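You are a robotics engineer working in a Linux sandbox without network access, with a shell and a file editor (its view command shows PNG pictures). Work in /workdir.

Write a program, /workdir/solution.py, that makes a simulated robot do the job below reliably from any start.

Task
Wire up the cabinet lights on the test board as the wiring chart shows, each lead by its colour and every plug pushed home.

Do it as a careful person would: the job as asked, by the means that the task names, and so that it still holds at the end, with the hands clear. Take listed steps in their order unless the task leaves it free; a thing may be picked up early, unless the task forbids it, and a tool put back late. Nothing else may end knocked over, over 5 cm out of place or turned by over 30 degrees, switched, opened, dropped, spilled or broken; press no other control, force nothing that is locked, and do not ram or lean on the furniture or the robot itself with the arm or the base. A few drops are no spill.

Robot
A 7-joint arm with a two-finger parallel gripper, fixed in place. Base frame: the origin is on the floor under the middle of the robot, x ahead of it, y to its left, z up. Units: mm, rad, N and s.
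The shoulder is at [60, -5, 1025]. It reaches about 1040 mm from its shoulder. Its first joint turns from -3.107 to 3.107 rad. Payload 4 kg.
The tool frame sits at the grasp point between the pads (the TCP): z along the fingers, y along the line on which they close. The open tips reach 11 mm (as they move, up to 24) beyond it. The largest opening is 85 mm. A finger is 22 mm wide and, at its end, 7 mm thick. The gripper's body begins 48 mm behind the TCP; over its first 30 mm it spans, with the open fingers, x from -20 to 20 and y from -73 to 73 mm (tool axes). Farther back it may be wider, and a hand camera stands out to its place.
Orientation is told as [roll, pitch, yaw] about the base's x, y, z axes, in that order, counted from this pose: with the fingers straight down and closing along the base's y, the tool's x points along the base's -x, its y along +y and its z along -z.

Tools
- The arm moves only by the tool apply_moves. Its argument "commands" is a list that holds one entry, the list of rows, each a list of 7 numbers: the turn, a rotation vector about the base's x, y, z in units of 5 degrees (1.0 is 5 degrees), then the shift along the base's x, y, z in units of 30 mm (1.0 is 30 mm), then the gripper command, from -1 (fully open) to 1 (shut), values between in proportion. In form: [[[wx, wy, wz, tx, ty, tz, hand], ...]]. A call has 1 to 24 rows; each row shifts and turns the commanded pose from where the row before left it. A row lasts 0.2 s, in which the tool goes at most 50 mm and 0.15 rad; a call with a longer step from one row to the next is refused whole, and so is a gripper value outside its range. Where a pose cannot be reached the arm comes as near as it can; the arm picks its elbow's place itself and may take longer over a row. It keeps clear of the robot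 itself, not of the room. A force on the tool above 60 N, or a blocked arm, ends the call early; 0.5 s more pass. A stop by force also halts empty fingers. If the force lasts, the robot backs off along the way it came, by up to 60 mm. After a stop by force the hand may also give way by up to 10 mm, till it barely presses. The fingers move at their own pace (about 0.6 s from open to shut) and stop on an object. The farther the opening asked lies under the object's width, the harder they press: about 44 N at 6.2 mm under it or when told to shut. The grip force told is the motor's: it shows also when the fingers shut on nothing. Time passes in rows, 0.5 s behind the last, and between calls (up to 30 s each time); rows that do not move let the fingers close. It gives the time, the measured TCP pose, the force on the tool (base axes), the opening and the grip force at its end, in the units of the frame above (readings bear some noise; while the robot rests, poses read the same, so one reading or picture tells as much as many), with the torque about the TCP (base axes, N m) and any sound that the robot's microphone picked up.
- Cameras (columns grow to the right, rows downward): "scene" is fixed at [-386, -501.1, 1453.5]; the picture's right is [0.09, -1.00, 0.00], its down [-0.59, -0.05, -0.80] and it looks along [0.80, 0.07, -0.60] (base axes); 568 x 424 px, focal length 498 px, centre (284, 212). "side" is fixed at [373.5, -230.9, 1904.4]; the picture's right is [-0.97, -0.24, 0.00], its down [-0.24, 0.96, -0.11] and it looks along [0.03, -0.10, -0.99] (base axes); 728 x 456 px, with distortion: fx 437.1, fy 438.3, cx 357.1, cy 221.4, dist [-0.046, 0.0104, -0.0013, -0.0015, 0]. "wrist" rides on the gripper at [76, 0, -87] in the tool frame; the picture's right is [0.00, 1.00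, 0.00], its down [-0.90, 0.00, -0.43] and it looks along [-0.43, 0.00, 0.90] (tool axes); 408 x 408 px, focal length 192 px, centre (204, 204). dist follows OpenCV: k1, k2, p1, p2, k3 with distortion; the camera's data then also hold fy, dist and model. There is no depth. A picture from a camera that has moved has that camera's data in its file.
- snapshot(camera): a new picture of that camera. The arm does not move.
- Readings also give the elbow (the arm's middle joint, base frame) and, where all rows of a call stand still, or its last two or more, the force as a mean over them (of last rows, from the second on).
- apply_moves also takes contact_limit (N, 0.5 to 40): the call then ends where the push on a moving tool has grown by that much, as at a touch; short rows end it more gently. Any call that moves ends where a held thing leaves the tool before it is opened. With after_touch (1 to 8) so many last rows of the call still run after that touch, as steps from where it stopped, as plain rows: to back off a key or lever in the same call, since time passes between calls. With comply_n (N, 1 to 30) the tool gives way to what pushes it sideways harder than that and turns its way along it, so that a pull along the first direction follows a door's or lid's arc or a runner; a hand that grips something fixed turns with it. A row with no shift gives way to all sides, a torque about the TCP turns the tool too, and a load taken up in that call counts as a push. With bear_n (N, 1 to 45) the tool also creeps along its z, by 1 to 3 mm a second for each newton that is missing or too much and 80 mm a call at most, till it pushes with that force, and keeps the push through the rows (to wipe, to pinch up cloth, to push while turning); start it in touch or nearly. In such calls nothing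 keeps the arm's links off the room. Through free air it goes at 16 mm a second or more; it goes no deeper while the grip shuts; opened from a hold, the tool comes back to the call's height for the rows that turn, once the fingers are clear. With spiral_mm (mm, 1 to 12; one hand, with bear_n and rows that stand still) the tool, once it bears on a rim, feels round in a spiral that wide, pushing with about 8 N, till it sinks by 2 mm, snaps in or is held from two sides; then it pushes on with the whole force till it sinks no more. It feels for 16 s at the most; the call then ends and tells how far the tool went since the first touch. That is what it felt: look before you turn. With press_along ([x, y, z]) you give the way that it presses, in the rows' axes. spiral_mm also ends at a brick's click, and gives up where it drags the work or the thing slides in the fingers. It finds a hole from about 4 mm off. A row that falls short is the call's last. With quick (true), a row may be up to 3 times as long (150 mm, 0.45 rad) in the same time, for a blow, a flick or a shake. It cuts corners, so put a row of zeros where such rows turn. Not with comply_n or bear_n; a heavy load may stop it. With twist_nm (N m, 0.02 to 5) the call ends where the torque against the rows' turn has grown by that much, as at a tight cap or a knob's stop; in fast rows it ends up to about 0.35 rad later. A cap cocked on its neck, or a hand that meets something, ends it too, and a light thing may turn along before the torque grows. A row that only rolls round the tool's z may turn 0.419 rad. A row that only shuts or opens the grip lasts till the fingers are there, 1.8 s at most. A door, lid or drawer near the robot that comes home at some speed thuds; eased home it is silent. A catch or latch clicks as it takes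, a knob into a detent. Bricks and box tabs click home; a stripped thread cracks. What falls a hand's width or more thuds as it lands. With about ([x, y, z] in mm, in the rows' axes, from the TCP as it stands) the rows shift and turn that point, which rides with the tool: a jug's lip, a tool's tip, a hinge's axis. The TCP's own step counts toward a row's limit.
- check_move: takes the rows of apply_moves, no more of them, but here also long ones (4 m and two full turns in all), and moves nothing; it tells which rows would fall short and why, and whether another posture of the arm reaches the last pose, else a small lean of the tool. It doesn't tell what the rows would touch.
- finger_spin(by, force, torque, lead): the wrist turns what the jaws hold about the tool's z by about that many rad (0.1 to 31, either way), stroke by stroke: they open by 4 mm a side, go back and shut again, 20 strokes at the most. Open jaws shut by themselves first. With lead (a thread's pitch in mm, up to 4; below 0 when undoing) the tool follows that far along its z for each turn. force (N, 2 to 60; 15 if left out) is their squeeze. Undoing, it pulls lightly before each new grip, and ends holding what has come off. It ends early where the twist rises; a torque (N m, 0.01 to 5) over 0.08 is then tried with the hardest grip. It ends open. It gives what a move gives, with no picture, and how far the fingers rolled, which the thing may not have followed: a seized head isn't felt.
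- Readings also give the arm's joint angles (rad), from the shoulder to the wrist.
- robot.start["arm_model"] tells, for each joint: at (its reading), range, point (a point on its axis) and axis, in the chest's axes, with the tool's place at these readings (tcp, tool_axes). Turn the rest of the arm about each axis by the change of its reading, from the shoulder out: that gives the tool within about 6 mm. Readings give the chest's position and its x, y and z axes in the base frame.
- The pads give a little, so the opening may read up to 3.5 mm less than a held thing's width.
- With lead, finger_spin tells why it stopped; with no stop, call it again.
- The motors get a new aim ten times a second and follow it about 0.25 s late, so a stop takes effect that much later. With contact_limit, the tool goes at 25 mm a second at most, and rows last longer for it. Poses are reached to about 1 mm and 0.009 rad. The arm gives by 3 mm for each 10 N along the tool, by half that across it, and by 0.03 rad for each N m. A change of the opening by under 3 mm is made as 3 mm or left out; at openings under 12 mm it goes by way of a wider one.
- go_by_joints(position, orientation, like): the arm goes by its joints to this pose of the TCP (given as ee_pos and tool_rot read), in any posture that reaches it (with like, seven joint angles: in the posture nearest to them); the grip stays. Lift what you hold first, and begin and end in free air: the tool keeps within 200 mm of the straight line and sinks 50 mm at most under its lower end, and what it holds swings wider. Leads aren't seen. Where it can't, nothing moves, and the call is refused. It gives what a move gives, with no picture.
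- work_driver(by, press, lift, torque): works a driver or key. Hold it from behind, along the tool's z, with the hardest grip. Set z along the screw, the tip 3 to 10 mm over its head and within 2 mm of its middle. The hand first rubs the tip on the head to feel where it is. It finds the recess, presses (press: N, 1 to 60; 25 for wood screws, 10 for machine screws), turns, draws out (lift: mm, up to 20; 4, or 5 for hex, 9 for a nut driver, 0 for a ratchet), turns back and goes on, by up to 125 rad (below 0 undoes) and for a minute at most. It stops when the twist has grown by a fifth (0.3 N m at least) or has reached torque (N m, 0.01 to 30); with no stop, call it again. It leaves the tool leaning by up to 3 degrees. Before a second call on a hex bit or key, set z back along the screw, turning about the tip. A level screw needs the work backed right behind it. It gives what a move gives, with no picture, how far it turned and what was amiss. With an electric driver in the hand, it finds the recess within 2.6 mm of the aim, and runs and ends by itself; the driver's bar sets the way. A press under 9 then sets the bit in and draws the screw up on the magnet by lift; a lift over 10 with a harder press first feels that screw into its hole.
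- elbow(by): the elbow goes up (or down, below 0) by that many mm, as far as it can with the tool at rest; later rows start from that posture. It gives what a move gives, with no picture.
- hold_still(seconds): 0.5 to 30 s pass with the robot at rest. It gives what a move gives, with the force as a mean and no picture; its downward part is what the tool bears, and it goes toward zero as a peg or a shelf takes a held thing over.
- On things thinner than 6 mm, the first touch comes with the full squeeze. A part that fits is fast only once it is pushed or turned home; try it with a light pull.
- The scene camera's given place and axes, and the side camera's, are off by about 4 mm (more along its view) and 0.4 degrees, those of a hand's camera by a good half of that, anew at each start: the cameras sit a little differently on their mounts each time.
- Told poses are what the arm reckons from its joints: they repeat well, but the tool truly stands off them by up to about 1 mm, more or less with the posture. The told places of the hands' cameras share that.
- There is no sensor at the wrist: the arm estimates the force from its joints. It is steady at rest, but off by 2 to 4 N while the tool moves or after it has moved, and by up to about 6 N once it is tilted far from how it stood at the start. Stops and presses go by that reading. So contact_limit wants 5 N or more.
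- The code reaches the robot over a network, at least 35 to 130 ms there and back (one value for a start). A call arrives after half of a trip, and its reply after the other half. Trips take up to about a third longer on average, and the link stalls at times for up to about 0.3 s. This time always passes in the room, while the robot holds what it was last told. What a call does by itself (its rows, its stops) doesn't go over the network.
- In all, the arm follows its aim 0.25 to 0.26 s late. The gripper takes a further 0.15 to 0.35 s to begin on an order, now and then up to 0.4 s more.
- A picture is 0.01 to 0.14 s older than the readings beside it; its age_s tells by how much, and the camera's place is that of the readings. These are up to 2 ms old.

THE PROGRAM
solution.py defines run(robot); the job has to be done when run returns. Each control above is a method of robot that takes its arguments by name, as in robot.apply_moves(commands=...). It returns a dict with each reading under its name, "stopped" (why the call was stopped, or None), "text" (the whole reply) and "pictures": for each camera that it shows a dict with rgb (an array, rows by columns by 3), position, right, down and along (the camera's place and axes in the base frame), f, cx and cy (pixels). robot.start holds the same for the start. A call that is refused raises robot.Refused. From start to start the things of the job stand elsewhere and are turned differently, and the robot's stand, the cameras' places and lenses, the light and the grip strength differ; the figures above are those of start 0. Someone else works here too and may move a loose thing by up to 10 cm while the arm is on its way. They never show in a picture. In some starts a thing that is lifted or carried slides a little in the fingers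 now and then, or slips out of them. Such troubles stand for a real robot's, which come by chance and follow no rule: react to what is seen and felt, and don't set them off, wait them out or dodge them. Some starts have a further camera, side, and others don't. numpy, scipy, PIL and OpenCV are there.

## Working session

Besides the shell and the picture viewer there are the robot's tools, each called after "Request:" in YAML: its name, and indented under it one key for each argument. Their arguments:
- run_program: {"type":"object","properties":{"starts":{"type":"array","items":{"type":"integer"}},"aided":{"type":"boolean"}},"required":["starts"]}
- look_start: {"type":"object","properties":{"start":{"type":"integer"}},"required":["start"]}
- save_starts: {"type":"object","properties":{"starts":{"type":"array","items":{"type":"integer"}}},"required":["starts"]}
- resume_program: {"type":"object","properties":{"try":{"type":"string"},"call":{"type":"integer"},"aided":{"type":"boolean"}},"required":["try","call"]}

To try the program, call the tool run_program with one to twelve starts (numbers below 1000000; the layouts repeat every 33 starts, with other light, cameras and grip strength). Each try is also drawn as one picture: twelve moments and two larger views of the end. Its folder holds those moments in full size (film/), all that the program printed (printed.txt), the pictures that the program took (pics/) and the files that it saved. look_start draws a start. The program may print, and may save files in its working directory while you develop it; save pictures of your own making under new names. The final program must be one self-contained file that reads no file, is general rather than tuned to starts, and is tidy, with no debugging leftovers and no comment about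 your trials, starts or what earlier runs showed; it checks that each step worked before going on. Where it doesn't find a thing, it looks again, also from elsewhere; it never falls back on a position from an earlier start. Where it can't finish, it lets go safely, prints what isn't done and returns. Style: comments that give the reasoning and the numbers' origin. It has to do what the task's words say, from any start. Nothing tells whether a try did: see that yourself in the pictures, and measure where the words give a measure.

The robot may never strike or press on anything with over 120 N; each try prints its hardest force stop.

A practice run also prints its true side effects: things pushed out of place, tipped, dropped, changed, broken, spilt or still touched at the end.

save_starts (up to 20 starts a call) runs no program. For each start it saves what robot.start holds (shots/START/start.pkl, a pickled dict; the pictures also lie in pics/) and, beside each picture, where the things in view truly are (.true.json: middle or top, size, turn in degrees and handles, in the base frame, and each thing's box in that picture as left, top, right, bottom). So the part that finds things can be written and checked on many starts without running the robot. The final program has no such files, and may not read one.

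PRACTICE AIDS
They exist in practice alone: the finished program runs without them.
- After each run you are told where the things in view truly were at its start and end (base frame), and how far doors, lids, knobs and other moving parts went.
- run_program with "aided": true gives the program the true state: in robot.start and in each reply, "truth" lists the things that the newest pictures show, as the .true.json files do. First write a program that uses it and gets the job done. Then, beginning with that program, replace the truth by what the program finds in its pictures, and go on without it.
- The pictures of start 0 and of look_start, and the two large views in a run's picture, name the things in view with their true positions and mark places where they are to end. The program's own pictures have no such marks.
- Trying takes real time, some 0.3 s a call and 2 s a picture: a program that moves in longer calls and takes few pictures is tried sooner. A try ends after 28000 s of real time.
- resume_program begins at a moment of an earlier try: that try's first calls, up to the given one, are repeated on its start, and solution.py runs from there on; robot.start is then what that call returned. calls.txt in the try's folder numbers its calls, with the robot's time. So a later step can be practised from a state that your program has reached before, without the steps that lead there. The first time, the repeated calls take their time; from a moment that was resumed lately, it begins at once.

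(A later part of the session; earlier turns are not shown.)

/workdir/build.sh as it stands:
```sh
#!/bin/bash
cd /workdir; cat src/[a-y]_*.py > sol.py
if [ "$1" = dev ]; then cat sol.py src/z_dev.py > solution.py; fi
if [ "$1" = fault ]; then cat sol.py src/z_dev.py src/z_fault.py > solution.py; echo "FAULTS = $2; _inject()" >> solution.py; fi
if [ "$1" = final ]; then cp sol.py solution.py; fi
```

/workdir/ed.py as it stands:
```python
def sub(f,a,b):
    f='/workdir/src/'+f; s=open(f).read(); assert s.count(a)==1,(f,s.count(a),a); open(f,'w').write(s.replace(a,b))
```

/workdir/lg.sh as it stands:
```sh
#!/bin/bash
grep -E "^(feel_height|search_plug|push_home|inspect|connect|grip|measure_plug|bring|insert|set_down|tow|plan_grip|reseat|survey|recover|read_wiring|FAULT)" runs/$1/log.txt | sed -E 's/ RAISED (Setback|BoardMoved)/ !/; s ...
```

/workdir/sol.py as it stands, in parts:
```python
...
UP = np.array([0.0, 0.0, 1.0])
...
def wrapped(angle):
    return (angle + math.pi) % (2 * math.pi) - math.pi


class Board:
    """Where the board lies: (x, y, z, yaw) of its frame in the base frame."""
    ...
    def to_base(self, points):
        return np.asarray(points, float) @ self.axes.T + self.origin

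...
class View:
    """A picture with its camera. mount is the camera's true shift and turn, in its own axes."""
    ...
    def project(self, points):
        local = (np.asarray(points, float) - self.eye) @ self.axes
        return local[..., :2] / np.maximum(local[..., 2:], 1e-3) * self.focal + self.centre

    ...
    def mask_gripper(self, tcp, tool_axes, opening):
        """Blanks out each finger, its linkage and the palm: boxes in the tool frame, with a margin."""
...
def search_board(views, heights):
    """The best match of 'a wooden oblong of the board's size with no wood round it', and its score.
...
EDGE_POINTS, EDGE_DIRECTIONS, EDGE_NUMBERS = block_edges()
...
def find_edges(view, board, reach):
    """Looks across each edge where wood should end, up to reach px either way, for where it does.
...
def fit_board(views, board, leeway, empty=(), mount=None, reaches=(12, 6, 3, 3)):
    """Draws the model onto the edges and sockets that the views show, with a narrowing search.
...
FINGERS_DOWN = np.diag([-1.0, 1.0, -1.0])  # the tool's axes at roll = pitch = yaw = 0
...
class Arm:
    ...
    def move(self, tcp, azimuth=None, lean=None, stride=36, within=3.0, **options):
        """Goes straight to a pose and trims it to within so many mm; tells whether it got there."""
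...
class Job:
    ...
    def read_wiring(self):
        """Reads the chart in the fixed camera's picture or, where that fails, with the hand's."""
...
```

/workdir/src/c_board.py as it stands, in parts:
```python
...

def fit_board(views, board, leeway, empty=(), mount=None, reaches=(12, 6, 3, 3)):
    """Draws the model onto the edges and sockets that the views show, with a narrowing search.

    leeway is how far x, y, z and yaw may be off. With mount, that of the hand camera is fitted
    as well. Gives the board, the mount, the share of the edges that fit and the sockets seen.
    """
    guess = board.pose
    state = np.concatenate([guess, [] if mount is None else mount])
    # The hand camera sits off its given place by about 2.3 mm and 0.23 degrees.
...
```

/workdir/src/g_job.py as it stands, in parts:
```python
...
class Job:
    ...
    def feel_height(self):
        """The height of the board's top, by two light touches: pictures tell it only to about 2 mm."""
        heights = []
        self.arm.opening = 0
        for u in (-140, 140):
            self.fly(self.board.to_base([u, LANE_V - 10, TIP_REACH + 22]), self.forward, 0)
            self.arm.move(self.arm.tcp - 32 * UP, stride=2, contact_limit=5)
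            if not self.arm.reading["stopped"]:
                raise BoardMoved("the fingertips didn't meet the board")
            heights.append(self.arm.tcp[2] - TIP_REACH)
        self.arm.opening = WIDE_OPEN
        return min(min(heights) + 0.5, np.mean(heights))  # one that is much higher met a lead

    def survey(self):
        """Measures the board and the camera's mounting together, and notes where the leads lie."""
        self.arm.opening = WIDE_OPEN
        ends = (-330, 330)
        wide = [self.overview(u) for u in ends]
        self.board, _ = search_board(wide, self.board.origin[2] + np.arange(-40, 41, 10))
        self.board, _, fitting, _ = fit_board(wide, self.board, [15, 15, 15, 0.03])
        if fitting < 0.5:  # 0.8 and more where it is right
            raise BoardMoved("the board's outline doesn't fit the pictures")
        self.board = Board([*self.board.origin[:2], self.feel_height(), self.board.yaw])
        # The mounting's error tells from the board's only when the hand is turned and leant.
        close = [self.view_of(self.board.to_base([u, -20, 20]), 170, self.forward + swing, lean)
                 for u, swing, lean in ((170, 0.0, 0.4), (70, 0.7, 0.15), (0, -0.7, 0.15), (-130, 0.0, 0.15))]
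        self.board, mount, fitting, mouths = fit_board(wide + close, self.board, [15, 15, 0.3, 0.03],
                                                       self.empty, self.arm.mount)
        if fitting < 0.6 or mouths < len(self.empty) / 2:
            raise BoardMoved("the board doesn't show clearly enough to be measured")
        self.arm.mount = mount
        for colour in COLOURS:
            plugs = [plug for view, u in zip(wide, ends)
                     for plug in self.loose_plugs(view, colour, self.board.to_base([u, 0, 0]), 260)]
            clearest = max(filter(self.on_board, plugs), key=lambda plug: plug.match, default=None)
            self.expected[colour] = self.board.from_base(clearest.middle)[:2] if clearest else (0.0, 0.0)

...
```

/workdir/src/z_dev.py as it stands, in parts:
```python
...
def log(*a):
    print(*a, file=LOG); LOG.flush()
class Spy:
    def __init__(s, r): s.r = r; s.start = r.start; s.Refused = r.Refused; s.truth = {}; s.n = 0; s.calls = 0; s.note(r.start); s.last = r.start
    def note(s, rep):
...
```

```bash
cd /workdir && sed -i 's/s.truth = {}; s.n = 0;/s.now = []; s.n = 0;/' src/z_dev.py && ./build.sh dev && cut -c1-200 runs/016_start103/log.txt | head -50; for s in 100 101 102 104 105 106 107; do grep -E "^(search_board|fit_board|feel)" runs/016_start$s/log.txt | cut -c1-150 | tr '\n' '|' | sed 's/  */ /g'; echo; done
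```

```text
search_board  -> (Board[ 410. -380.  740. -140.], 0.89)
  [1] apply t3.9 [ 173.1 -136.   339.8] F [-0.5  1.1 -1.9] w 85.1 q [-1.2  0.2  0.   1.5 -0.   1.4 -1.9] 
  [2] go_by t17.4 [   5.3 -117.   339.7] F [-0.4  0.2 -1.8] w 85.1 q [-0.2  0.3  0.9  1.5  2.9 -1.4  0.2] 
find_board  -> None
  [3] apply t20.6 [-329.7   15.7  169.8] F [ 0.6 -0.7 -0.6] w 85.1 q [-0.   1.   0.7  0.9  2.6 -1.5 -0.3] 
  [4] pic 1 survey
  [5] apply t25.0 [329.7  15.9 169.6] F [-1.4  0.5  0.7] w 85.1 q [-1.1  0.9  0.7  1.   2.6 -1.4  0.8] 
  [6] pic 2 survey
search_board  -> (Board[ 410.  -380.   750.  -137.5], 0.65)
fit_board  -> (Board[ 413.73 -374.88  757.52 -137.99], [], 0.48, 0)
survey () RAISED BoardMoved("the board's outline doesn't fit the pictures")
  [7] apply t30.4 [-331.2   14.6  171.7] F [1.5 0.6 0.6] w 85.1 q [ 0.   0.9  0.7  0.9  2.6 -1.5 -0.3] 
  [8] pic 3 survey
  [9] apply t34.9 [330.   15.5 169.5] F [-0.1 -0.4  0.2] w 85.1 q [-1.1  0.9  0.7  1.   2.6 -1.4  0.9] 
  [10] pic 4 survey
search_board  -> (Board[ 410.   -380.    747.52 -140.  ], 0.71)
fit_board  -> (Board[ 410.13 -372.11  758.48 -138.8 ], [], 0.84, 0)
  [11] apply t39.7 [-140.4  -80.3   95.2] F [ 0.9 -0.4 -0.1] w 0.0 q [-0.   0.7  0.7  1.8  2.6 -0.9  0.1] 
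  [12] apply t40.6 [-139.5  -80.    45.3] F [-0.6  0.1  1.1] w 0.0 q [-0.1  0.7  0.7  1.8  2.5 -0.8  0.2] 
  [13] apply t43.5 [-139.8  -79.3   26.5] F [1.1 0.2 1.9] w 0.0 q [-0.1  0.8  0.7  1.8  2.5 -0.8  0.2] stopped in row 12: the force on the tool changed by as much as was ask
  [14] apply t44.7 [-139.6  -79.3   94.9] F [ 1.3  0.2 -0.8] w 0.0 q [-0.   0.7  0.7  1.8  2.6 -0.9  0.2] 
  [15] apply t46.9 [140.6 -80.4  94.8] F [-1.7  0.8  0.5] w 0.0 q [-0.6  0.6  0.7  1.8  2.6 -0.9  0.8] 
  [16] apply t48.0 [140.3 -79.9  46. ] F [0.  0.9 1.9] w 0.0 q [-0.7  0.7  0.7  1.8  2.5 -0.8  0.8] 
  [17] apply t51.1 [140.  -79.7  26.3] F [-0.6  1.2  2.5] w 0.0 q [-0.7  0.8  0.6  1.9  2.5 -0.8  0.9] stopped in row 13: the force on the tool changed by as much as was ask
feel_height  -> 760.9
  [18] apply t52.4 [140.4 -79.9  95.5] F [ 0.9 -0.2 -0.2] w 85.1 q [-0.6  0.6  0.7  1.8  2.6 -0.9  0.8] 
  [19] apply t53.9 [169.7 -25.   98.9] F [-0.  -0.5 -1.9] w 85.1 q [-0.9  0.5  0.5  2.   2.2 -0.5  1.3] 
  [20] pic 5 survey
  [21] apply t56.0 [61.  -9.  98.2] F [ 1.1 -0.1  0.4] w 85.1 q [-0.7  0.6  0.5  1.7  2.6 -0.8  1.3] 
  [22] pic 6 survey
  [23] apply t59.3 [ 9.4 -8.5 97.8] F [-0.5  1.2 -0.1] w 85.1 q [-0.2  0.8  1.   1.7  2.5 -0.9 -0.2] 
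  [24] pic 7 survey
  [25] apply t61.5 [-130.    -6.2   98.4] F [ 0.7 -0.4 -0.6] w 85.1 q [-0.1  0.7  0.8  1.7  2.5 -0.8  0.2] 
  [26] pic 8 survey
fit_board  -> (Board[ 411.47 -371.68  760.9  -138.76], [-0.24  0.44 -0.56 -0.    0.   -0.  ], 0.82, 16)
loose_plugs (view, black, [ 659.64 -154.16  760.9 ], 260) RAISED TypeError("'function' object is not iterable")
survey () RAISED TypeError("'function' object is not iterable")
search_board -> (Board[ 430. -450. 760. -140.], 0.89)|search_board -> (Board[ 430. -440. 750. -137.5], 0.66)|fit_board -> (Board[ 425.08 -440.5 762.06 -138.05], [], 0.54, 0)|feel_height -> 760.5|fit_board -> (Board[ 425.26 -438.38 760.88 -139.04], [-0.26 0.15 4.8 0. 0. 0.01], 0.71, 14)|
search_board -> (Board[ 400. -370. 760. -130.], 0.91)|search_board -> (Board[ 390. -380. 750. -130.], 0.7)|fit_board -> (Board[ 388.28 -374.8 761.63 -129.21], [], 0.85, 0)|feel_height -> 760.85|fit_board -> (Board[ 389.38 -373. 760.54 -129.26], [ 1.68 0.7 2.19 0. -0. 0. ], 0.8, 16)|
search_board -> (Board[360. 380. 760. -42.5], 0.8)|search_board -> (Board[370. 380. 750. -42.5], 0.74)|fit_board -> (Board[363.07 377.99 759.73 -42.3 ], [], 0.85, 0)|feel_height -> 760.75|fit_board -> (Board[360.7 374.38 760.71 -42.28], [-1.01 -2.8 -1.07 0. 0. 0. ], 0.81, 15)|
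search_board -> (Board[480. 20. 780. -92.5], 0.87)|search_board -> (Board[480. 10. 750. -92.5], 0.78)|fit_board -> (Board[480.84 15.95 754.78 -91.11], [], 0.6, 0)|feel_height -> 761.2|fit_board -> (Board[478.09 14.46 761.07 -91.77], [ 0.13 3.07 -2.97 0. -0. -0. ], 0.83, 12)|
search_board -> (Board[ 520. -160. 780. -85.], 0.86)|search_board -> (Board[ 550. -180. 750. -85.], 0.78)|fit_board -> (Board[ 541.65 -176.1 757.33 -85.26], [], 0.9, 0)|feel_height -> 760.95|fit_board -> (Board[ 539.63 -173.34 760.74 -85.21], [ 0.29 0.72 -3.01 -0. 0.01 -0.01], 0.85, 16)|
search_board -> (Board[ 490. -360. 760. -135.], 0.9)|search_board -> (Board[ 500. -370. 740. -135.], 0.75)|fit_board -> (Board[ 506.1 -366.54 743.59 -134.57], [], 0.55, 0)|feel_height -> 760.65|fit_board -> (Board[ 492.39 -366.55 760.53 -134.91], [-0.89 1.52 -2.55 0. -0. -0. ], 0.84, 7)|
search_board -> (Board[ 370. -500. 760. -137.5], 0.87)|search_board -> (Board[ 380. -500. 750. -137.5], 0.72)|fit_board -> (Board[ 373.95 -499.84 755.73 -138.74], [], 0.88, 0)|feel_height -> 760.8|fit_board -> (Board[ 371.81 -498.82 760.59 -138.78], [-0.12 -0.24 -4.25 -0. -0. 0. ], 0.84, 13)|
```

```bash
cd /workdir && cat > t11.py <<'E'
import pickle,sys,cv2,glob,numpy as np
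from sol import *
def load(f):
    p=pickle.load(open(f,'rb')); v=View(p)
    ax=Rotation.from_euler('xyz',p['tool_rot']).as_matrix()@FINGERS_DOWN
    v.mask_gripper(np.array(p['ee_pos']),ax,p['w']); return p,v
if __name__=='__main__':
  ims=[]
  for s in (106,103):
    d='runs/016_start%d/'%s
    (p,v1),(q,v2)=load(d+'001_survey.pkl'),load(d+'002_survey.pkl')
    b,sc=search_board([v1,v2],p['board'][2]+np.arange(-40,41,10)); print(b.pose,sc)
    b2,_,fit,_=fit_board([v1,v2],b,[15,15,15,.03]); print(b2.pose,fit)
    row=[]
    for v in (v1,v2):
        im=cv2.resize(v.rgb[...,::-1].astype(np.uint8),None,fx=2,fy=2)
        for px in v.project(b2.to_base(EDGE_POINTS)): cv2.circle(im,tuple((px*2+.5).round().astype(int)),1,(0,255,0),-1)
        for r in find_edges(v,b,12)[0]: cv2.circle(im,tuple((r[3:5]*2+.5).round().astype(int)),2,(255,0,255),-1)
        row.append(im[100:700])
    ims.append(np.hstack(row))
  cv2.imwrite('v/a.png',np.vstack(ims))
E
python3 t11.py
```

```text
[ 500.         -370.          740.           -2.35619449] 0.747431200308439
[ 506.09760093 -366.54470612  743.58998188   -2.34861549] 0.554726368159204
[ 410.         -380.          750.           -2.39982772] 0.648393710506377
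[ 413.72621075 -374.87927807  757.51985982   -2.40835055] 0.48484848484848486
```

View /workdir/v/a.png

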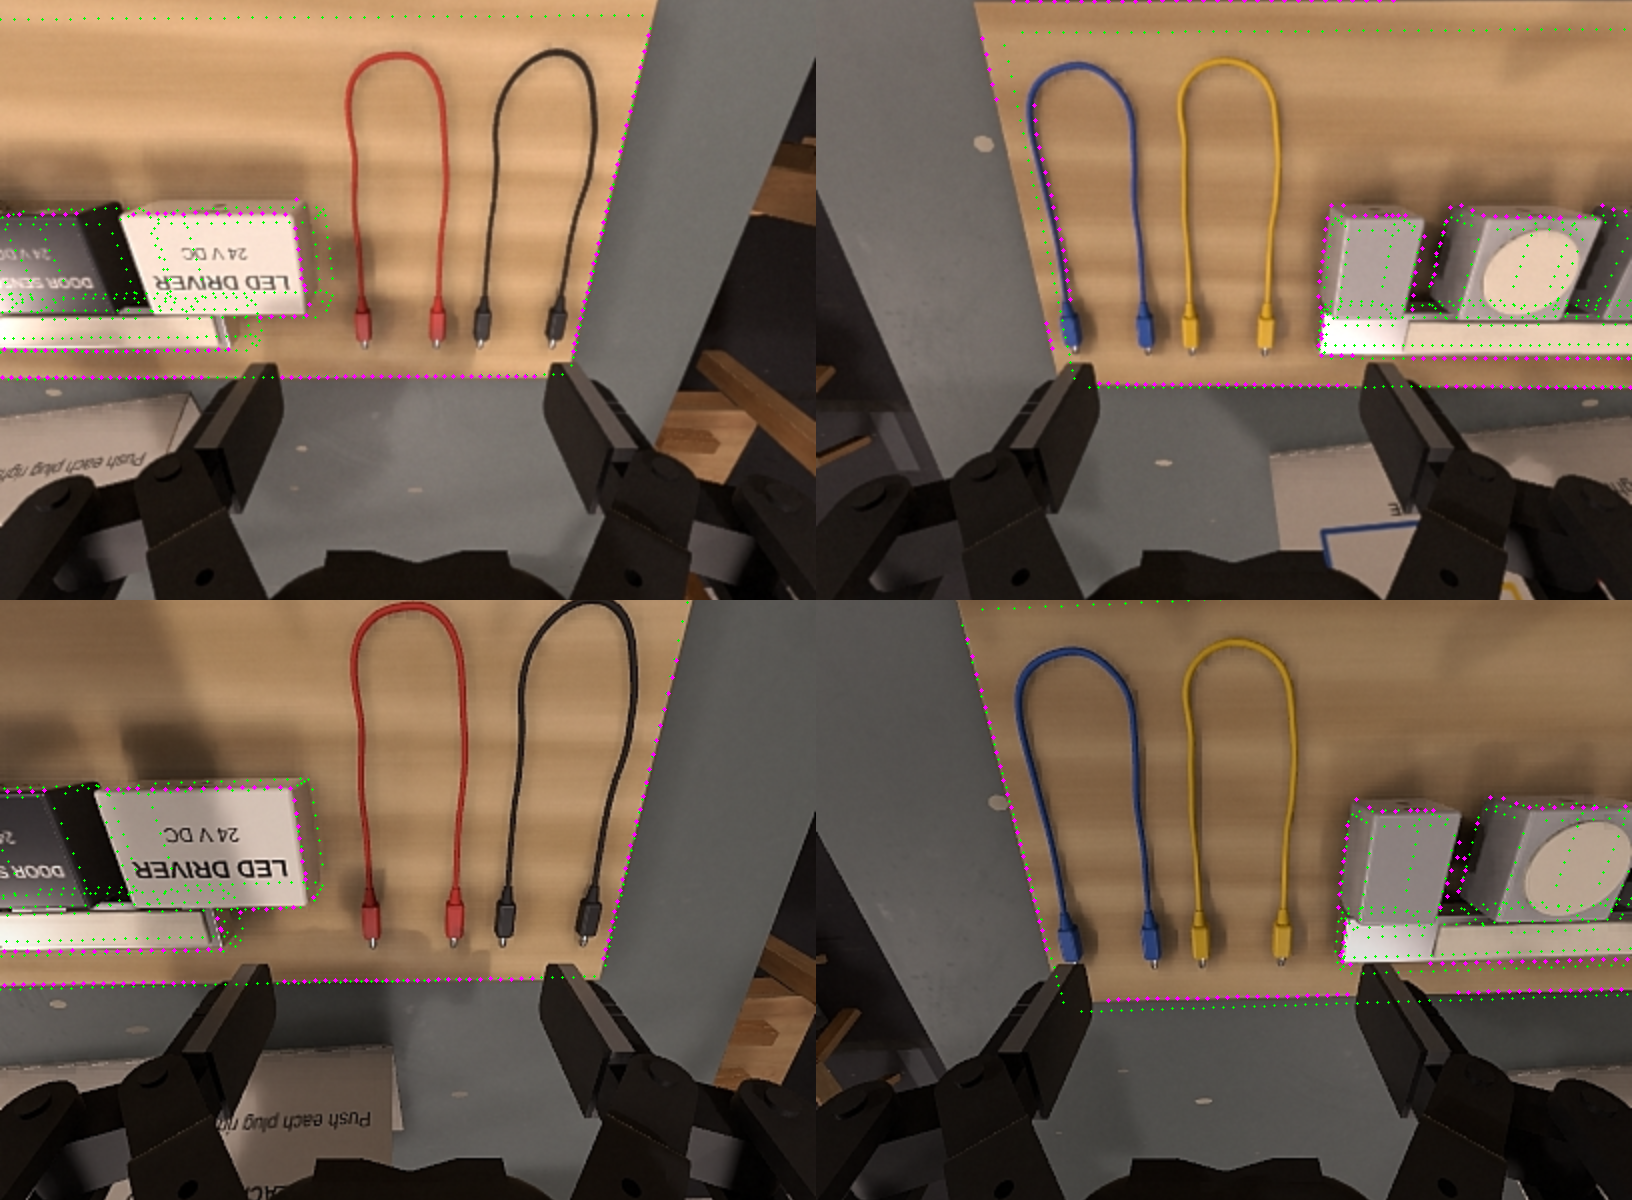

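```bash
cd /workdir && cat > t12.py <<'E'
from t11 import *
import re,time,os
C=[]
if os.path.exists('coarse.pkl'): C=pickle.load(open('coarse.pkl','rb'))
else:
  for d in sorted(glob.glob('runs/01[1-6]_*')):
    try: (p,v1),(q,v2)=load(d+'/001_survey.pkl'),load(d+'/002_survey.pkl')
    except Exception: continue
    L=[l for l in open(d+'/log.txt') if l.startswith('fit_board') and '[], ' not in l]
    if not L: continue
    ref=np.array(re.search(r'Board\[(.*?)\]',L[0]).group(1).split(),float); ref[3]=math.radians(ref[3])
    b,sc=search_board([v1,v2],p['board'][2]+np.arange(-40,41,10))
    C.append((d,b.pose,ref))
  pickle.dump(C,open('coarse.pkl','wb'))
def err(b,ref): e=b.pose-ref; return '%4.0f%4.0f%4.0f%5.1f'%(*e[:3],math.degrees(wrapped(e[3])))
for d,pose,ref in C:
    V=[load(d+'/00%d_survey.pkl'%i)[1] for i in (1,2)]
    s=d[5:].ljust(13)+err(Board(pose),ref)
    for reaches in ((12,6,3,3),(20,12,12,6,3),):
        b,_,f,_=fit_board(V,Board(pose),[15,15,15,.03],reaches=reaches); s+=' |'+err(b,ref)+' %.2f'%f
    t=time.time()
    b,_,f,_=max((fit_board(V,Board(pose+[0,0,dz,dy]),[15,15,15,.03],reaches=(12,12,6,3)) for dz in (0,10,20) for dy in(-.015,.015)),key=lambda r:r[2]); s+=' |'+err(b,ref)+' %.2f %.1fs'%(f,time.time()-t)
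    print(s,flush=True)
E
time python3 t12.py
```

```text
011_start18    11  -5 -11  0.8 |   3   0   3 -0.1 0.90 |   3   0   3 -0.1 0.89 |   3   0   3 -0.1 0.90 1.3s
012_start12     2   3 -10  0.5 |  -2  -2   3  0.1 0.82 |  -1  -2   2  0.1 0.76 |  -1  -2   3  0.1 0.78 1.4s
012_start20     8  -9  -9  0.1 |   5  -3  -1 -0.0 0.90 |   5  -3  -2 -0.0 0.90 |   5  -3  -2 -0.0 0.90 1.3s
012_start21     3  -6  -9  1.4 |   3  -4  -2  0.7 0.57 |   3  -4  -1  0.6 0.60 |   1  -2  -1  0.2 0.75 1.5s
012_start22    -2  -6 -10 -0.5 |  -2  -1  -1 -0.2 0.88 |  -2  -1  -1 -0.2 0.87 |  -2  -1  -0 -0.2 0.87 1.3s
012_start23     4   0  -1  1.0 |   1   1   2 -0.1 0.87 |   1   1   2 -0.1 0.86 |   1   1   2 -0.1 0.86 1.3s
012_start31     7  -6 -11  0.9 |   4   1  -1  0.0 0.89 |   4   1  -1  0.0 0.89 |   4   1  -1  0.0 0.89 1.3s
013_start45     2  13 -21  0.6 |   5   7 -13  0.2 0.63 |   4  -3  -1  0.1 0.81 |   4  -3  -1  0.1 0.81 1.4s
013_start56     3 -10  -1  0.9 |   4  -3   3  0.7 0.51 |   4  -3   2  0.7 0.55 |  -0  -4   4  0.0 0.80 1.5s
013_start62     1 -11 -10  1.1 |  -1   1   0 -0.1 0.89 |  -1   1   0 -0.1 0.89 |  -1   1   0 -0.1 0.89 1.3s
014_start38    12  -4 -12 -0.6 |   2   0   1 -0.0 0.87 |   4  -1   0  0.4 0.64 |   2  -0   1 -0.0 0.87 1.5s
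014_start39     9   4 -12  0.2 |  -1  -2  -1 -0.1 0.89 |  -1  -2  -1 -0.1 0.90 |  -1  -2  -1 -0.1 0.90 1.2s
014_start40     7  -3 -11 -0.1 |   6  -0  -4 -0.0 0.55 |   1  -1   2 -0.1 0.80 |   1  -1   2 -0.1 0.81 1.3s
014_start47    10  -5 -10 -0.2 |   2  -1  -1 -0.0 0.87 |   2  -1  -1 -0.0 0.87 |   2  -1  -1 -0.0 0.88 1.2s
014_start61     0  -8 -10  0.2 |  -1   0  -0 -0.1 0.88 |  -1   0  -0 -0.1 0.87 |  -1   0  -0 -0.1 0.88 1.3s
014_start64     7  -5 -11  0.8 |  -4   1   3 -0.3 0.86 |  -4   1   4 -0.2 0.89 |  -4   1   4 -0.2 0.89 0.9s
016_start100    5  -2 -11  1.5 |  -0  -2   1  1.0 0.54 |  -2   0   2  0.3 0.84 |  -2   0   2  0.3 0.84 1.0s
016_start101    1  -7 -11 -0.7 |  -1  -2   1  0.1 0.85 |  -1  -2   1  0.0 0.85 |  -1  -2   1  0.0 0.85 1.0s
016_start102    9   6 -11 -0.2 |   2   4  -1 -0.0 0.85 |   2   4  -1 -0.0 0.85 |   2   4  -1 -0.0 0.85 0.9s
016_start103   -1  -8 -11  1.3 |   2  -3  -3  0.8 0.48 |  -1  -0  -3 -0.0 0.83 |  -1  -0  -3 -0.0 0.83 0.9s
016_start104    2  -4 -11 -0.7 |   3   1  -6  0.7 0.60 |   3   2  -6  0.6 0.65 |   0   1  -6  0.2 0.76 1.0s
016_start105   10  -7 -11  0.2 |   2  -3  -3 -0.0 0.90 |   2  -3  -3 -0.0 0.90 |   2  -3  -3 -0.0 0.90 0.8s
016_start106    8  -3 -21 -0.1 |  14   0 -17  0.3 0.55 |  14  -0 -17  0.3 0.56 |   4   1  -5  0.4 0.73 1.0s
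016_start107    8  -1 -11  1.3 |   2  -1  -5 -0.0 0.88 |   2  -1  -5 -0.0 0.87 |   2  -1  -5 -0.0 0.87 1.0s
real	0m55.493s
user	0m54.889s
sys	0m0.716s
```

```bash
cd /workdir && cat > t13.py <<'E'
from t11 import *
import re,time,os
C=pickle.load(open('coarse.pkl','rb'))
def err(b,ref): e=b.pose-ref; return '%5.1f%5.1f%5.1f%6.2f'%(*(e[:3]@b.axes),math.degrees(wrapped(e[3])))
for d,pose,ref in C:
    F=sorted(glob.glob(d+'/*_survey.pkl'))[:8]
    F=F[-6:] if '103' in d else F[:6]
    V=[load(f)[1] for f in F]
    s=d[5:].ljust(13)
    b0,_,f,_=max((fit_board(V[:2],Board(pose+[0,0,dz,dy]),[15,15,15,.03],reaches=(12,12,6,3)) for dz in (0,10,20) for dy in(-.015,.015)),key=lambda r:r[2])
    b0=Board([*b0.origin[:2],ref[2],b0.yaw])
    for reaches in ((12,6,3,3),(12,12,6,6,3,3),):
        b,m,f,n=fit_board(V,b0,[15,15,.3,.03],range(8),np.zeros(6),reaches=reaches); s+=' |'+err(b,ref)+' %.2f %2d'%(f,n)+' %s'%m[:3].round(1)
    print(s,flush=True)
E
time python3 t13.py
```

```text
011_start18   | -0.0 -0.0 -0.0 -0.00 0.86 19 [-1.3 -2.3  2.4] | -0.0 -0.0 -0.0 -0.00 0.86 19 [-1.3 -2.3  2.4]
012_start12   |  0.0  0.0  0.0  0.00 0.81 17 [0.5 0.7 5.4] |  0.0  0.0  0.0  0.00 0.81 17 [0.6 0.7 5.4]
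012_start20   |  0.0  0.0 -0.0 -0.00 0.85 17 [-0.1 -4.7 -2.9] |  0.0  0.0 -0.0 -0.00 0.85 17 [-0.1 -4.7 -2.9]
012_start21   | -0.0  0.0  0.0 -0.00 0.80 15 [ 0.1 -1.6  0.2] | -0.0  0.0  0.0 -0.00 0.80 15 [ 0.1 -1.6  0.2]
012_start22   | -0.0 -0.0  0.0 -0.00 0.79 17 [0.  0.8 0.8] | -0.0  0.0  0.0 -0.00 0.79 17 [0.  0.8 0.8]
012_start23   |  0.0 -0.0 -0.0 -0.00 0.82 17 [-1.3 -1.1  3.1] |  0.0 -0.0 -0.0 -0.00 0.82 17 [-1.3 -1.1  3.1]
012_start31   |  0.0 -0.0  0.0  0.00 0.85 19 [-2.6 -0.9 -1. ] |  0.0 -0.0  0.0  0.00 0.85 19 [-2.6 -0.9 -1. ]
013_start45   |  0.0 -0.1 -0.0 -0.01 0.83  8 [3.7 1.  0.4] | -0.0 -0.0 -0.0 -0.02 0.83  8 [3.7 1.  0.4]
013_start56   | -0.0  0.0 -0.2  0.01 0.80 12 [ 0.6 -1.3  5.5] | -0.0  0.0 -0.2  0.01 0.80 12 [ 0.6 -1.3  5.5]
013_start62   |  0.0 -0.0 -0.1  0.00 0.80 17 [1.4 1.4 3.2] |  0.0 -0.0 -0.1  0.00 0.81 17 [1.4 1.4 3.2]
014_start38   |  0.0 -0.0  0.1 -0.01 0.83 13 [-0.9 -2.2  0.6] |  0.0 -0.0  0.1 -0.01 0.83 13 [-0.9 -2.2  0.6]
014_start39   |  0.0 -0.0  0.4 -0.01 0.77 16 [1.5 1.  0.3] |  0.0 -0.0  0.4 -0.01 0.77 16 [1.5 1.  0.3]
014_start40   |  0.0  0.0 -0.1  0.01 0.79 12 [ 1.5 -1.3  2.7] | -0.0  0.0 -0.1  0.01 0.78 12 [ 1.5 -1.3  2.7]
014_start47   | -0.0 -0.0 -0.2  0.01 0.80 17 [-1.3 -1.5 -0.3] | -0.0 -0.0 -0.2  0.01 0.80 17 [-1.3 -1.5 -0.3]
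014_start61   |  0.0 -0.0 -0.4  0.02 0.83 15 [-0.8  0.7  1.5] |  0.0 -0.0 -0.4  0.02 0.83 15 [-0.8  0.7  1.5]
014_start64   | -0.0 -0.0  0.0  0.00 0.78 17 [0.  0.8 6.4] | -0.0 -0.0  0.0  0.00 0.78 17 [0.  0.8 6.4]
016_start100  |  0.0 -0.0  0.3 -0.01 0.71 14 [-0.2  0.4  4.5] |  0.0 -0.0  0.3 -0.01 0.71 14 [-0.2  0.4  4.5]
016_start101  | -0.0  0.0 -0.3  0.01 0.81 16 [1.7 0.6 2.4] |  0.0 -0.1 -0.3  0.00 0.80 15 [1.8 0.4 2.4]
016_start102  | -0.0  0.0 -0.0 -0.00 0.81 15 [-1.  -2.8 -1. ] | -0.0 -0.0 -0.0 -0.00 0.81 15 [-1.  -2.8 -1. ]
016_start103  | -0.0  0.0  0.0 -0.00 0.82 16 [-0.2  0.4 -0.6] | -0.0  0.0  0.0 -0.00 0.82 16 [-0.2  0.4 -0.6]
016_start104  | -0.0  0.0 -0.1  0.00 0.84 12 [ 0.1  3.  -2.9] | -0.0  0.0 -0.1  0.00 0.84 12 [ 0.1  3.  -2.9]
016_start105  |  0.0 -0.0 -0.2  0.01 0.85 16 [ 0.3  0.6 -2.9] | -0.0  0.0 -0.2  0.01 0.85 16 [ 0.3  0.6 -2.9]
016_start106  | -0.0  0.1 -0.1  0.00 0.83  7 [-0.9  1.5 -2.4] |  0.1  0.1 -0.1  0.00 0.84  7 [-0.9  1.5 -2.4]
016_start107  |  0.0  0.0 -0.2  0.01 0.88 11 [-0.1 -0.4 -4.2] |  0.0  0.0 -0.2  0.01 0.88 11 [-0.1 -0.4 -4.2]
real	1m4.329s
user	1m21.593s
sys	0m0.140s
```

```bash
cd /workdir && python3 - <<'E'
from ed import sub
sub('g_job.py','''        self.board, _ = search_board(wide, self.board.origin[2] + np.arange(-40, 41, 10))
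        self.board, _, fitting, _ = fit_board(wide, self.board, [15, 15, 15, 0.03])
        if fitting < 0.5:  # 0.8 and more where it is right
''','''        rough, _ = search_board(wide, self.board.origin[2] + np.arange(-40, 41, 10))
        # The search steps by 0.044 rad, and the gap in its pattern lets it settle up to 20 mm too low.
        # From that far off an edge can latch onto a cord, so the fit sets out from several poses.
        guesses = [Board(rough.pose + [0, 0, higher, swing]) for higher in (0, 10, 20) for swing in (-0.015, 0.015)]
        self.board, _, fitting, _ = max((fit_board(wide, guess, [15, 15, 15, 0.03]) for guess in guesses),
                                        key=lambda fit: fit[2])
        if fitting < 0.5:  # 0.7 and more where it is right
''')
sub('c_board.py','reaches=(12, 6, 3, 3))','reaches=(12, 12, 6, 3, 3))')
sub('g_job.py','''pictures tell it only to about 2 mm."""''','''pictures tell it only to about 6 mm."""''')
sub('g_job.py','TIP_REACH + 22]), self.forward, 0)\n            self.arm.move(self.arm.tcp - 32 * UP','TIP_REACH + 28]), self.forward, 0)\n            self.arm.move(self.arm.tcp - 44 * UP')
E
./build.sh dev; python3 -c "import sol"
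```

```text
(no output)
```

Request:
run_program:
  starts: [110,111,112,113,114,115]

```text
start 110: the program ran to its end; ended at 468 s after 222 calls; force stops 0; side effects: none; picture: runs/017_start110/film.png
truly, at the start (base frame, mm): black lead middle [702.0, -146.0, 763.0]; black plug middle [792.0, -200.0, 767.0], turned -137.0 degrees; black plug middle [752.0, -239.0, 767.0], turned -137.0 degrees; red lead middle [636.0, -208.0, 763.0]; red plug middle [727.0, -262.0, 767.0], turned -137.0 degrees; red plug middle [686.0, -301.0, 767.0], turned -137.0 degrees; blue lead middle [99.0, -717.0, 763.0]; blue plug middle [190.0, -771.0, 767.0], turned -137.0 degrees; blue plug middle [149.0, -810.0, 767.0], turned -137.0 degrees; yellow lead middle [165.0, -655.0, 763.0]; yellow plug middle [255.0, -709.0, 767.0], turned -137.0 degrees; yellow plug middle [215.0, -748.0, 767.0], turned -137.0 degrees; light test board middle [421.0, -453.0, 772.0], turned -137.0 degrees
truly, at the end (base frame, mm): black lead middle [457.0, -240.0, 760.0]; black plug middle [555.0, -281.0, 780.0], turned -136.0 degrees; black plug middle [485.0, -348.0, 781.0], turned -136.0 degrees; red lead middle [364.0, -326.0, 759.0]; red plug middle [458.0, -374.0, 781.0], turned -137.0 degrees; red plug middle [408.0, -421.0, 781.0], turned -136.0 degrees; blue lead middle [245.0, -456.0, 766.0]; blue plug middle [380.0, -447.0, 781.0], turned -136.0 degrees; blue plug middle [228.0, -591.0, 781.0], turned -137.0 degrees; yellow lead middle [255.0, -430.0, 759.0]; yellow plug middle [352.0, -473.0, 781.0], turned -136.0 degrees; yellow plug middle [293.0, -530.0, 781.0], turned -137.0 degrees; light test board middle [422.0, -454.0, 772.0], turned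 -137.0 degrees; wiring chart middle [565.0, -721.0, 877.0], turned -132.0 degrees
sim 467.5 calls 222 pics 56 real 1339

start 111: the program ran to its end; ended at 438 s after 217 calls; force stops 0; side effects: none; picture: runs/017_start111/film.png
truly, at the start (base frame, mm): black lead middle [19.0, 706.0, 763.0]; black plug middle [76.0, 795.0, 767.0], turned -48.0 degrees; black plug middle [114.0, 754.0, 767.0], turned -48.0 degrees; red lead middle [79.0, 639.0, 763.0]; red plug middle [137.0, 728.0, 767.0], turned -48.0 degrees; red plug middle [174.0, 687.0, 767.0], turned -48.0 degrees; blue lead middle [573.0, 89.0, 763.0]; blue plug middle [630.0, 177.0, 767.0], turned -48.0 degrees; blue plug middle [668.0, 136.0, 767.0], turned -48.0 degrees; yellow lead middle [513.0, 155.0, 763.0]; yellow plug middle [570.0, 244.0, 767.0], turned -48.0 degrees; yellow plug middle [608.0, 203.0, 767.0], turned -48.0 degrees; light test board middle [319.0, 418.0, 772.0], turned -48.0 degrees
truly, at the end (base frame, mm): black lead middle [107.0, 457.0, 761.0]; black plug middle [150.0, 556.0, 781.0], turned -48.0 degrees; black plug middle [215.0, 484.0, 781.0], turned -48.0 degrees; red lead middle [189.0, 364.0, 760.0]; red plug middle [240.0, 456.0, 781.0], turned -48.0 degrees; red plug middle [286.0, 404.0, 781.0], turned -48.0 degrees; blue lead middle [317.0, 240.0, 766.0]; blue plug middle [311.0, 376.0, 781.0], turned -48.0 degrees; blue plug middle [451.0, 220.0, 781.0], turned -49.0 degrees; yellow lead middle [290.0, 252.0, 759.0]; yellow plug middle [337.0, 348.0, 781.0], turned -48.0 degrees; yellow plug middle [391.0, 287.0, 781.0], turned -48.0 degrees; light test board middle [319.0, 418.0, 772.0], turned -48.0 degrees; wiring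 chart middle [586.0, 546.0, 877.0], turned -57.0 degrees
sim 437.5 calls 217 pics 54 real 1284

start 112: the program ran to its end; ended at 449 s after 221 calls; force stops 0; side effects: none; picture: runs/017_start112/film.png
truly, at the start (base frame, mm): black lead middle [504.0, 419.0, 763.0]; black plug middle [606.0, 448.0, 767.0], turned -90.0 degrees; black plug middle [606.0, 392.0, 767.0], turned -90.0 degrees; red lead middle [504.0, 329.0, 763.0]; red plug middle [606.0, 358.0, 767.0], turned -90.0 degrees; red plug middle [606.0, 302.0, 767.0], turned -90.0 degrees; blue lead middle [505.0, -411.0, 763.0]; blue plug middle [607.0, -382.0, 767.0], turned -90.0 degrees; blue plug middle [607.0, -438.0, 767.0], turned -90.0 degrees; yellow lead middle [505.0, -321.0, 763.0]; yellow plug middle [607.0, -292.0, 767.0], turned -90.0 degrees; yellow plug middle [607.0, -348.0, 767.0], turned -90.0 degrees; light test board middle [535.0, 5.0, 772.0], turned -90.0 degrees; wiring chart middle [796.0, -45.0, 877.0], turned -92.0 degrees
truly, at the end (base frame, mm): black lead middle [403.0, 176.0, 761.0]; black plug middle [501.0, 219.0, 780.0], turned -90.0 degrees; black plug middle [502.0, 123.0, 781.0], turned -90.0 degrees; red lead middle [402.0, 51.0, 761.0]; red plug middle [502.0, 85.0, 781.0], turned -90.0 degrees; red plug middle [502.0, 16.0, 781.0], turned -90.0 degrees; blue lead middle [416.0, -127.0, 766.0]; blue plug middle [502.0, -22.0, 781.0], turned -89.0 degrees; blue plug middle [502.0, -231.0, 781.0], turned -91.0 degrees; yellow lead middle [403.0, -101.0, 760.0]; yellow plug middle [502.0, -60.0, 780.0], turned -90.0 degrees; yellow plug middle [502.0, -142.0, 781.0], turned -90.0 degrees; light test board middle [535.0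, 4.0, 772.0], turned -90.0 degrees; wiring chart middle [796.0, -45.0, 877.0], turned -92.0 degrees
sim 449.4 calls 221 pics 54 real 1262

start 113: the program ran to its end; ended at 447 s after 215 calls; force stops 0; side effects: none; picture: runs/017_start113/film.png
truly, at the start (base frame, mm): black lead middle [648.0, -107.0, 763.0]; black plug middle [746.0, -146.0, 767.0], turned -127.0 degrees; black plug middle [712.0, -191.0, 767.0], turned -127.0 degrees; red lead middle [593.0, -178.0, 763.0]; red plug middle [692.0, -218.0, 767.0], turned -127.0 degrees; red plug middle [658.0, -262.0, 767.0], turned -127.0 degrees; blue lead middle [145.0, -767.0, 763.0]; blue plug middle [243.0, -806.0, 767.0], turned -127.0 degrees; blue plug middle [209.0, -851.0, 767.0], turned -127.0 degrees; yellow lead middle [199.0, -695.0, 763.0]; yellow plug middle [297.0, -735.0, 767.0], turned -127.0 degrees; yellow plug middle [263.0, -779.0, 767.0], turned -127.0 degrees; light test board middle [421.0, -455.0, 772.0], turned -127.0 degrees
truly, at the end (base frame, mm): black lead middle [420.0, -238.0, 761.0]; black plug middle [524.0, -264.0, 781.0], turned -127.0 degrees; black plug middle [466.0, -340.0, 781.0], turned -128.0 degrees; red lead middle [343.0, -338.0, 761.0]; red plug middle [443.0, -370.0, 781.0], turned -127.0 degrees; red plug middle [401.0, -425.0, 781.0], turned -127.0 degrees; blue lead middle [246.0, -486.0, 766.0]; blue plug middle [378.0, -456.0, 781.0], turned -127.0 degrees; blue plug middle [251.0, -622.0, 781.0], turned -128.0 degrees; yellow lead middle [252.0, -458.0, 761.0]; yellow plug middle [355.0, -486.0, 781.0], turned -127.0 degrees; yellow plug middle [306.0, -551.0, 781.0], turned -127.0 degrees; light test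 board middle [421.0, -455.0, 772.0], turned -127.0 degrees; wiring chart middle [632.0, -644.0, 877.0], turned -137.0 degrees
truly, parts that move: laser bracket slides from 0 (shut) to 160 (open) mm: -0 at the start, -0 to -0 on the way, -0 at the end; laser pole crank turns from 0 (shut) to 2880 (open) degrees: -0 at the start, -0 to -0 on the way, -0 at the end
sim 446.5 calls 215 pics 54 real 1298

start 114: the program ran to its end; ended at 462 s after 227 calls; force stops 0; side effects: none; picture: runs/017_start114/film.png
truly, at the start (base frame, mm): black lead middle [680.0, -144.0, 763.0]; black plug middle [771.0, -198.0, 767.0], turned -136.0 degrees; black plug middle [731.0, -237.0, 767.0], turned -136.0 degrees; red lead middle [615.0, -207.0, 763.0]; red plug middle [707.0, -261.0, 767.0], turned -136.0 degrees; red plug middle [666.0, -300.0, 767.0], turned -136.0 degrees; blue lead middle [84.0, -722.0, 763.0]; blue plug middle [175.0, -775.0, 767.0], turned -136.0 degrees; blue plug middle [135.0, -814.0, 767.0], turned -136.0 degrees; yellow lead middle [149.0, -659.0, 763.0]; yellow plug middle [240.0, -713.0, 767.0], turned -136.0 degrees; yellow plug middle [199.0, -752.0, 767.0], turned -136.0 degrees; light test board middle [403.0, -455.0, 772.0], turned -136.0 degrees
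truly, at the end (base frame, mm): black lead middle [435.0, -241.0, 761.0]; black plug middle [534.0, -281.0, 780.0], turned -136.0 degrees; black plug middle [465.0, -348.0, 781.0], turned -136.0 degrees; red lead middle [344.0, -327.0, 761.0]; red plug middle [438.0, -374.0, 781.0], turned -136.0 degrees; red plug middle [388.0, -422.0, 780.0], turned -136.0 degrees; blue lead middle [226.0, -459.0, 767.0]; blue plug middle [361.0, -449.0, 781.0], turned -135.0 degrees; blue plug middle [211.0, -595.0, 781.0], turned -137.0 degrees; yellow lead middle [236.0, -433.0, 761.0]; yellow plug middle [334.0, -475.0, 781.0], turned -136.0 degrees; yellow plug middle [275.0, -532.0, 781.0], turned -136.0 degrees; light test board middle [403.0, -455.0, 772.0], turned -136.0 degrees; wiring chart middle [666.0, -600.0, 877.0], turned -141.0 degrees
sim 462.2 calls 227 pics 56 real 1306

start 115: the program ran to its end; ended at 445 s after 220 calls; force stops 0; side effects: none; picture: runs/017_start115/film.png
truly, at the start (base frame, mm): black lead middle [683.0, -167.0, 763.0]; black plug middle [770.0, -228.0, 767.0], turned -140.0 degrees; black plug middle [727.0, -263.0, 767.0], turned -140.0 degrees; red lead middle [614.0, -224.0, 763.0]; red plug middle [701.0, -285.0, 767.0], turned -140.0 degrees; red plug middle [657.0, -321.0, 767.0], turned -140.0 degrees; blue lead middle [44.0, -696.0, 763.0]; blue plug middle [131.0, -757.0, 767.0], turned -140.0 degrees; blue plug middle [87.0, -793.0, 767.0], turned -140.0 degrees; yellow lead middle [113.0, -639.0, 763.0]; yellow plug middle [200.0, -699.0, 767.0], turned -140.0 degrees; yellow plug middle [157.0, -735.0, 767.0], turned -140.0 degrees
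truly, at the end (base frame, mm): black lead middle [430.0, -245.0, 761.0]; black plug middle [527.0, -292.0, 781.0], turned -140.0 degrees; black plug middle [453.0, -354.0, 781.0], turned -140.0 degrees; red lead middle [333.0, -323.0, 761.0]; red plug middle [424.0, -378.0, 781.0], turned -140.0 degrees; red plug middle [371.0, -422.0, 780.0], turned -140.0 degrees; blue lead middle [206.0, -446.0, 766.0]; blue plug middle [342.0, -446.0, 781.0], turned -140.0 degrees; blue plug middle [180.0, -580.0, 781.0], turned -141.0 degrees; yellow lead middle [217.0, -420.0, 760.0]; yellow plug middle [312.0, -470.0, 781.0], turned -140.0 degrees; yellow plug middle [249.0, -523.0, 781.0], turned -140.0 degrees; light test board middle [383.0, -455.0, 772.0], turned -140.0 degrees; wiring chart middle [539.0, -724.0, 877.0], turned -124.0 degrees
sim 445.2 calls 220 pics 55 real 1338
```

```bash
cd /workdir; ls runs/017_start110 | grep -v pkl; for s in 110 111 112 113 114 115; do echo == $s; ./lg.sh 017_start$s 60 | tr '\n' ' ' | cut -c1-900; echo; done
```

```text
calls.txt
film
film.png
log.txt
pics
printed.txt
solution.py
== 110
feel_height -> 760.8 yellow [297.6 69.9 6. ] az-1 m0.89)| push 0.55 yellow [218.5 -72.8 6. ] az-50 m0.88)| push 0.77 blue [387.3 71.5 6. ] az-1 m0.77)| push 0.14 blue [274. -70.6 6. ] az-59 m0.84)| push 0.45 red [-298.2 69.6 6. ] az0 m0.86)| push 0.93 red [-192.7 -78.7 6. ] az56 m0.90)| push -0.3 black [-387.9 70.9 6. ] az-0 m0.77)| push -0.0041 black [-313.2 -57.5 6. ] az51 m0.77)| push 0.49| 

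== 111
feel_height -> 760.65 yellow [297.6 68.7 6. ] az-0 m0.90)| push 0.88 yellow [217.4 -71.9 6. ] az-49 m0.89)| push 1.12 blue [387.8 69.5 6. ] az-1 m0.77)| push -0.26 blue [272.7 -66.6 6. ] az-58 m0.84)| push 0.31 red [-298.8 69.6 6. ] az0 m0.86)| push 0.69 red [-195.3 -80.1 6. ] az57 m0.90)| push 0.5 black [-387.9 70.8 6. ] az0 m0.78)| push 1.62 black [-306.7 -59.1 6. ] az51 m0.78)| push 0.43| 

== 112
feel_height -> 761.35 yellow [297.4 69.6 6. ] az-1 m0.86)| push -0.11 yellow [218.6 -69.8 6. ] az-48 m0.85)| push 1.1 blue [387.6 70.2 6. ] az-1 m0.81)| push -0.13 blue [274.2 -66.7 6. ] az-58 m0.86)| push -0.86 red [-297.8 70.1 6. ] az-0 m0.82)| push 0.63 red [-195.4 -79. 6. ] az56 m0.89)| push 0.9 black [-387.8 70.2 6. ] az0 m0.77)| push -0.26 black [-313.8 -53.2 6. ] az49 m0.78)| push 0.041| 

== 113
feel_height -> 761.05 yellow [297.2 70.4 6. ] az-0 m0.84)| push 0.0002 yellow [219.5 -73.9 6. ] az-48 m0.88)| push 0.34 blue [387.1 72.5 6. ] az-1 m0.77)| push 0.16 blue [272.7 -68.5 6. ] az-58 m0.86)| push 0.61 red [-297.6 70.3 6. ] az-1 m0.77)| push 1.21 red [-194.2 -78.2 6. ] az54 m0.87)| push 0.4 black [-387.9 70. 6. ] az0 m0.80)| push 0.41 black [-312.6 -55. 6. ] az48 m0.80)| push 0.43| 

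== 114
feel_height -> 761.45 yellow [297.3 70.1 6. ] az-1 m0.89)| push 0.41 yellow [218.6 -74.5 6. ] az-48 m0.87)| push 1.55 blue [386.6 72.3 6. ] az-1 m0.82)| push -0.4 blue [273.7 -68. 6. ] az-58 m0.87)| push 0.69 red [-298.1 69.6 6. ] az-0 m0.76)| push 1.02 red [-194.3 -80.6 6. ] az55 m0.88)| push 0.65 black [-387.9 70.7 6. ] az-0 m0.77)| push -0.4 black [-313.7 -56.8 6. ] az49 m0.79)| push 0.79| 

== 115
feel_height -> 761.1 yellow [296.5 68.2 6. ] az-0 m0.87)| push -0.46 yellow [220.6 -71. 6. ] az-49 m0.86)| push 0.59 blue [386.7 70.9 6. ] az-1 m0.76)| push 0.0291 blue [274.4 -69.6 6. ] az-58 m0.82)| push 0.77 red [-298.3 69.2 6. ] az0 m0.88)| push -0.68 red [-191.3 -79.9 6. ] az54 m0.90)| push -0.0293 black [-387.3 71.3 6. ] az2 m0.74)| push 0.17 black [-310.9 -55.9 6. ] az50 m0.76)| push -1.38| 
```

View /workdir/runs/017_start112/film.png

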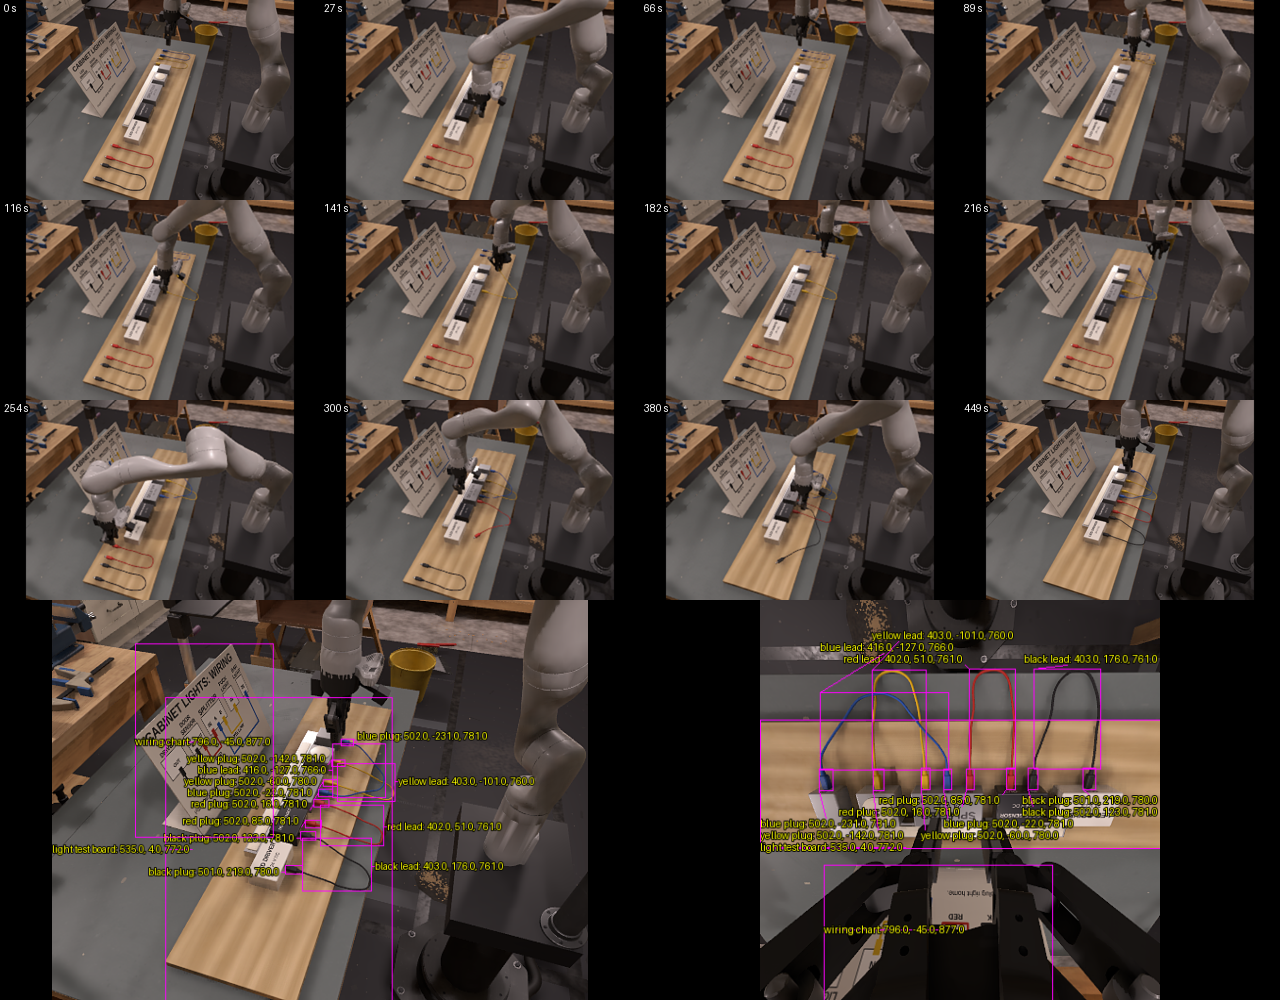

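```bash
cd /workdir && ls runs/015_start3[45]/*read* runs/015_start42/*read*; python3 - <<'E'
import pickle,glob,cv2,numpy as np
fs=[f for f in sorted(glob.glob('/workdir/runs/015_start*/*read_wiring.pkl'))]
ims=[]
for f in fs:
    p=pickle.load(open(f,'rb'))
    if p['rgb'].shape[1]==408: ims.append(cv2.resize(p['rgb'][::-1,::-1,::-1][120:330,60:350].copy(),None,fx=3,fy=3,interpolation=cv2.INTER_CUBIC))
cv2.imwrite('/workdir/v/a.png',np.hstack(ims[:2]))
E
```

```text
runs/015_start34/015_read_wiring.pkl
runs/015_start35/015_read_wiring.pkl
runs/015_start42/013_read_wiring.pkl
```

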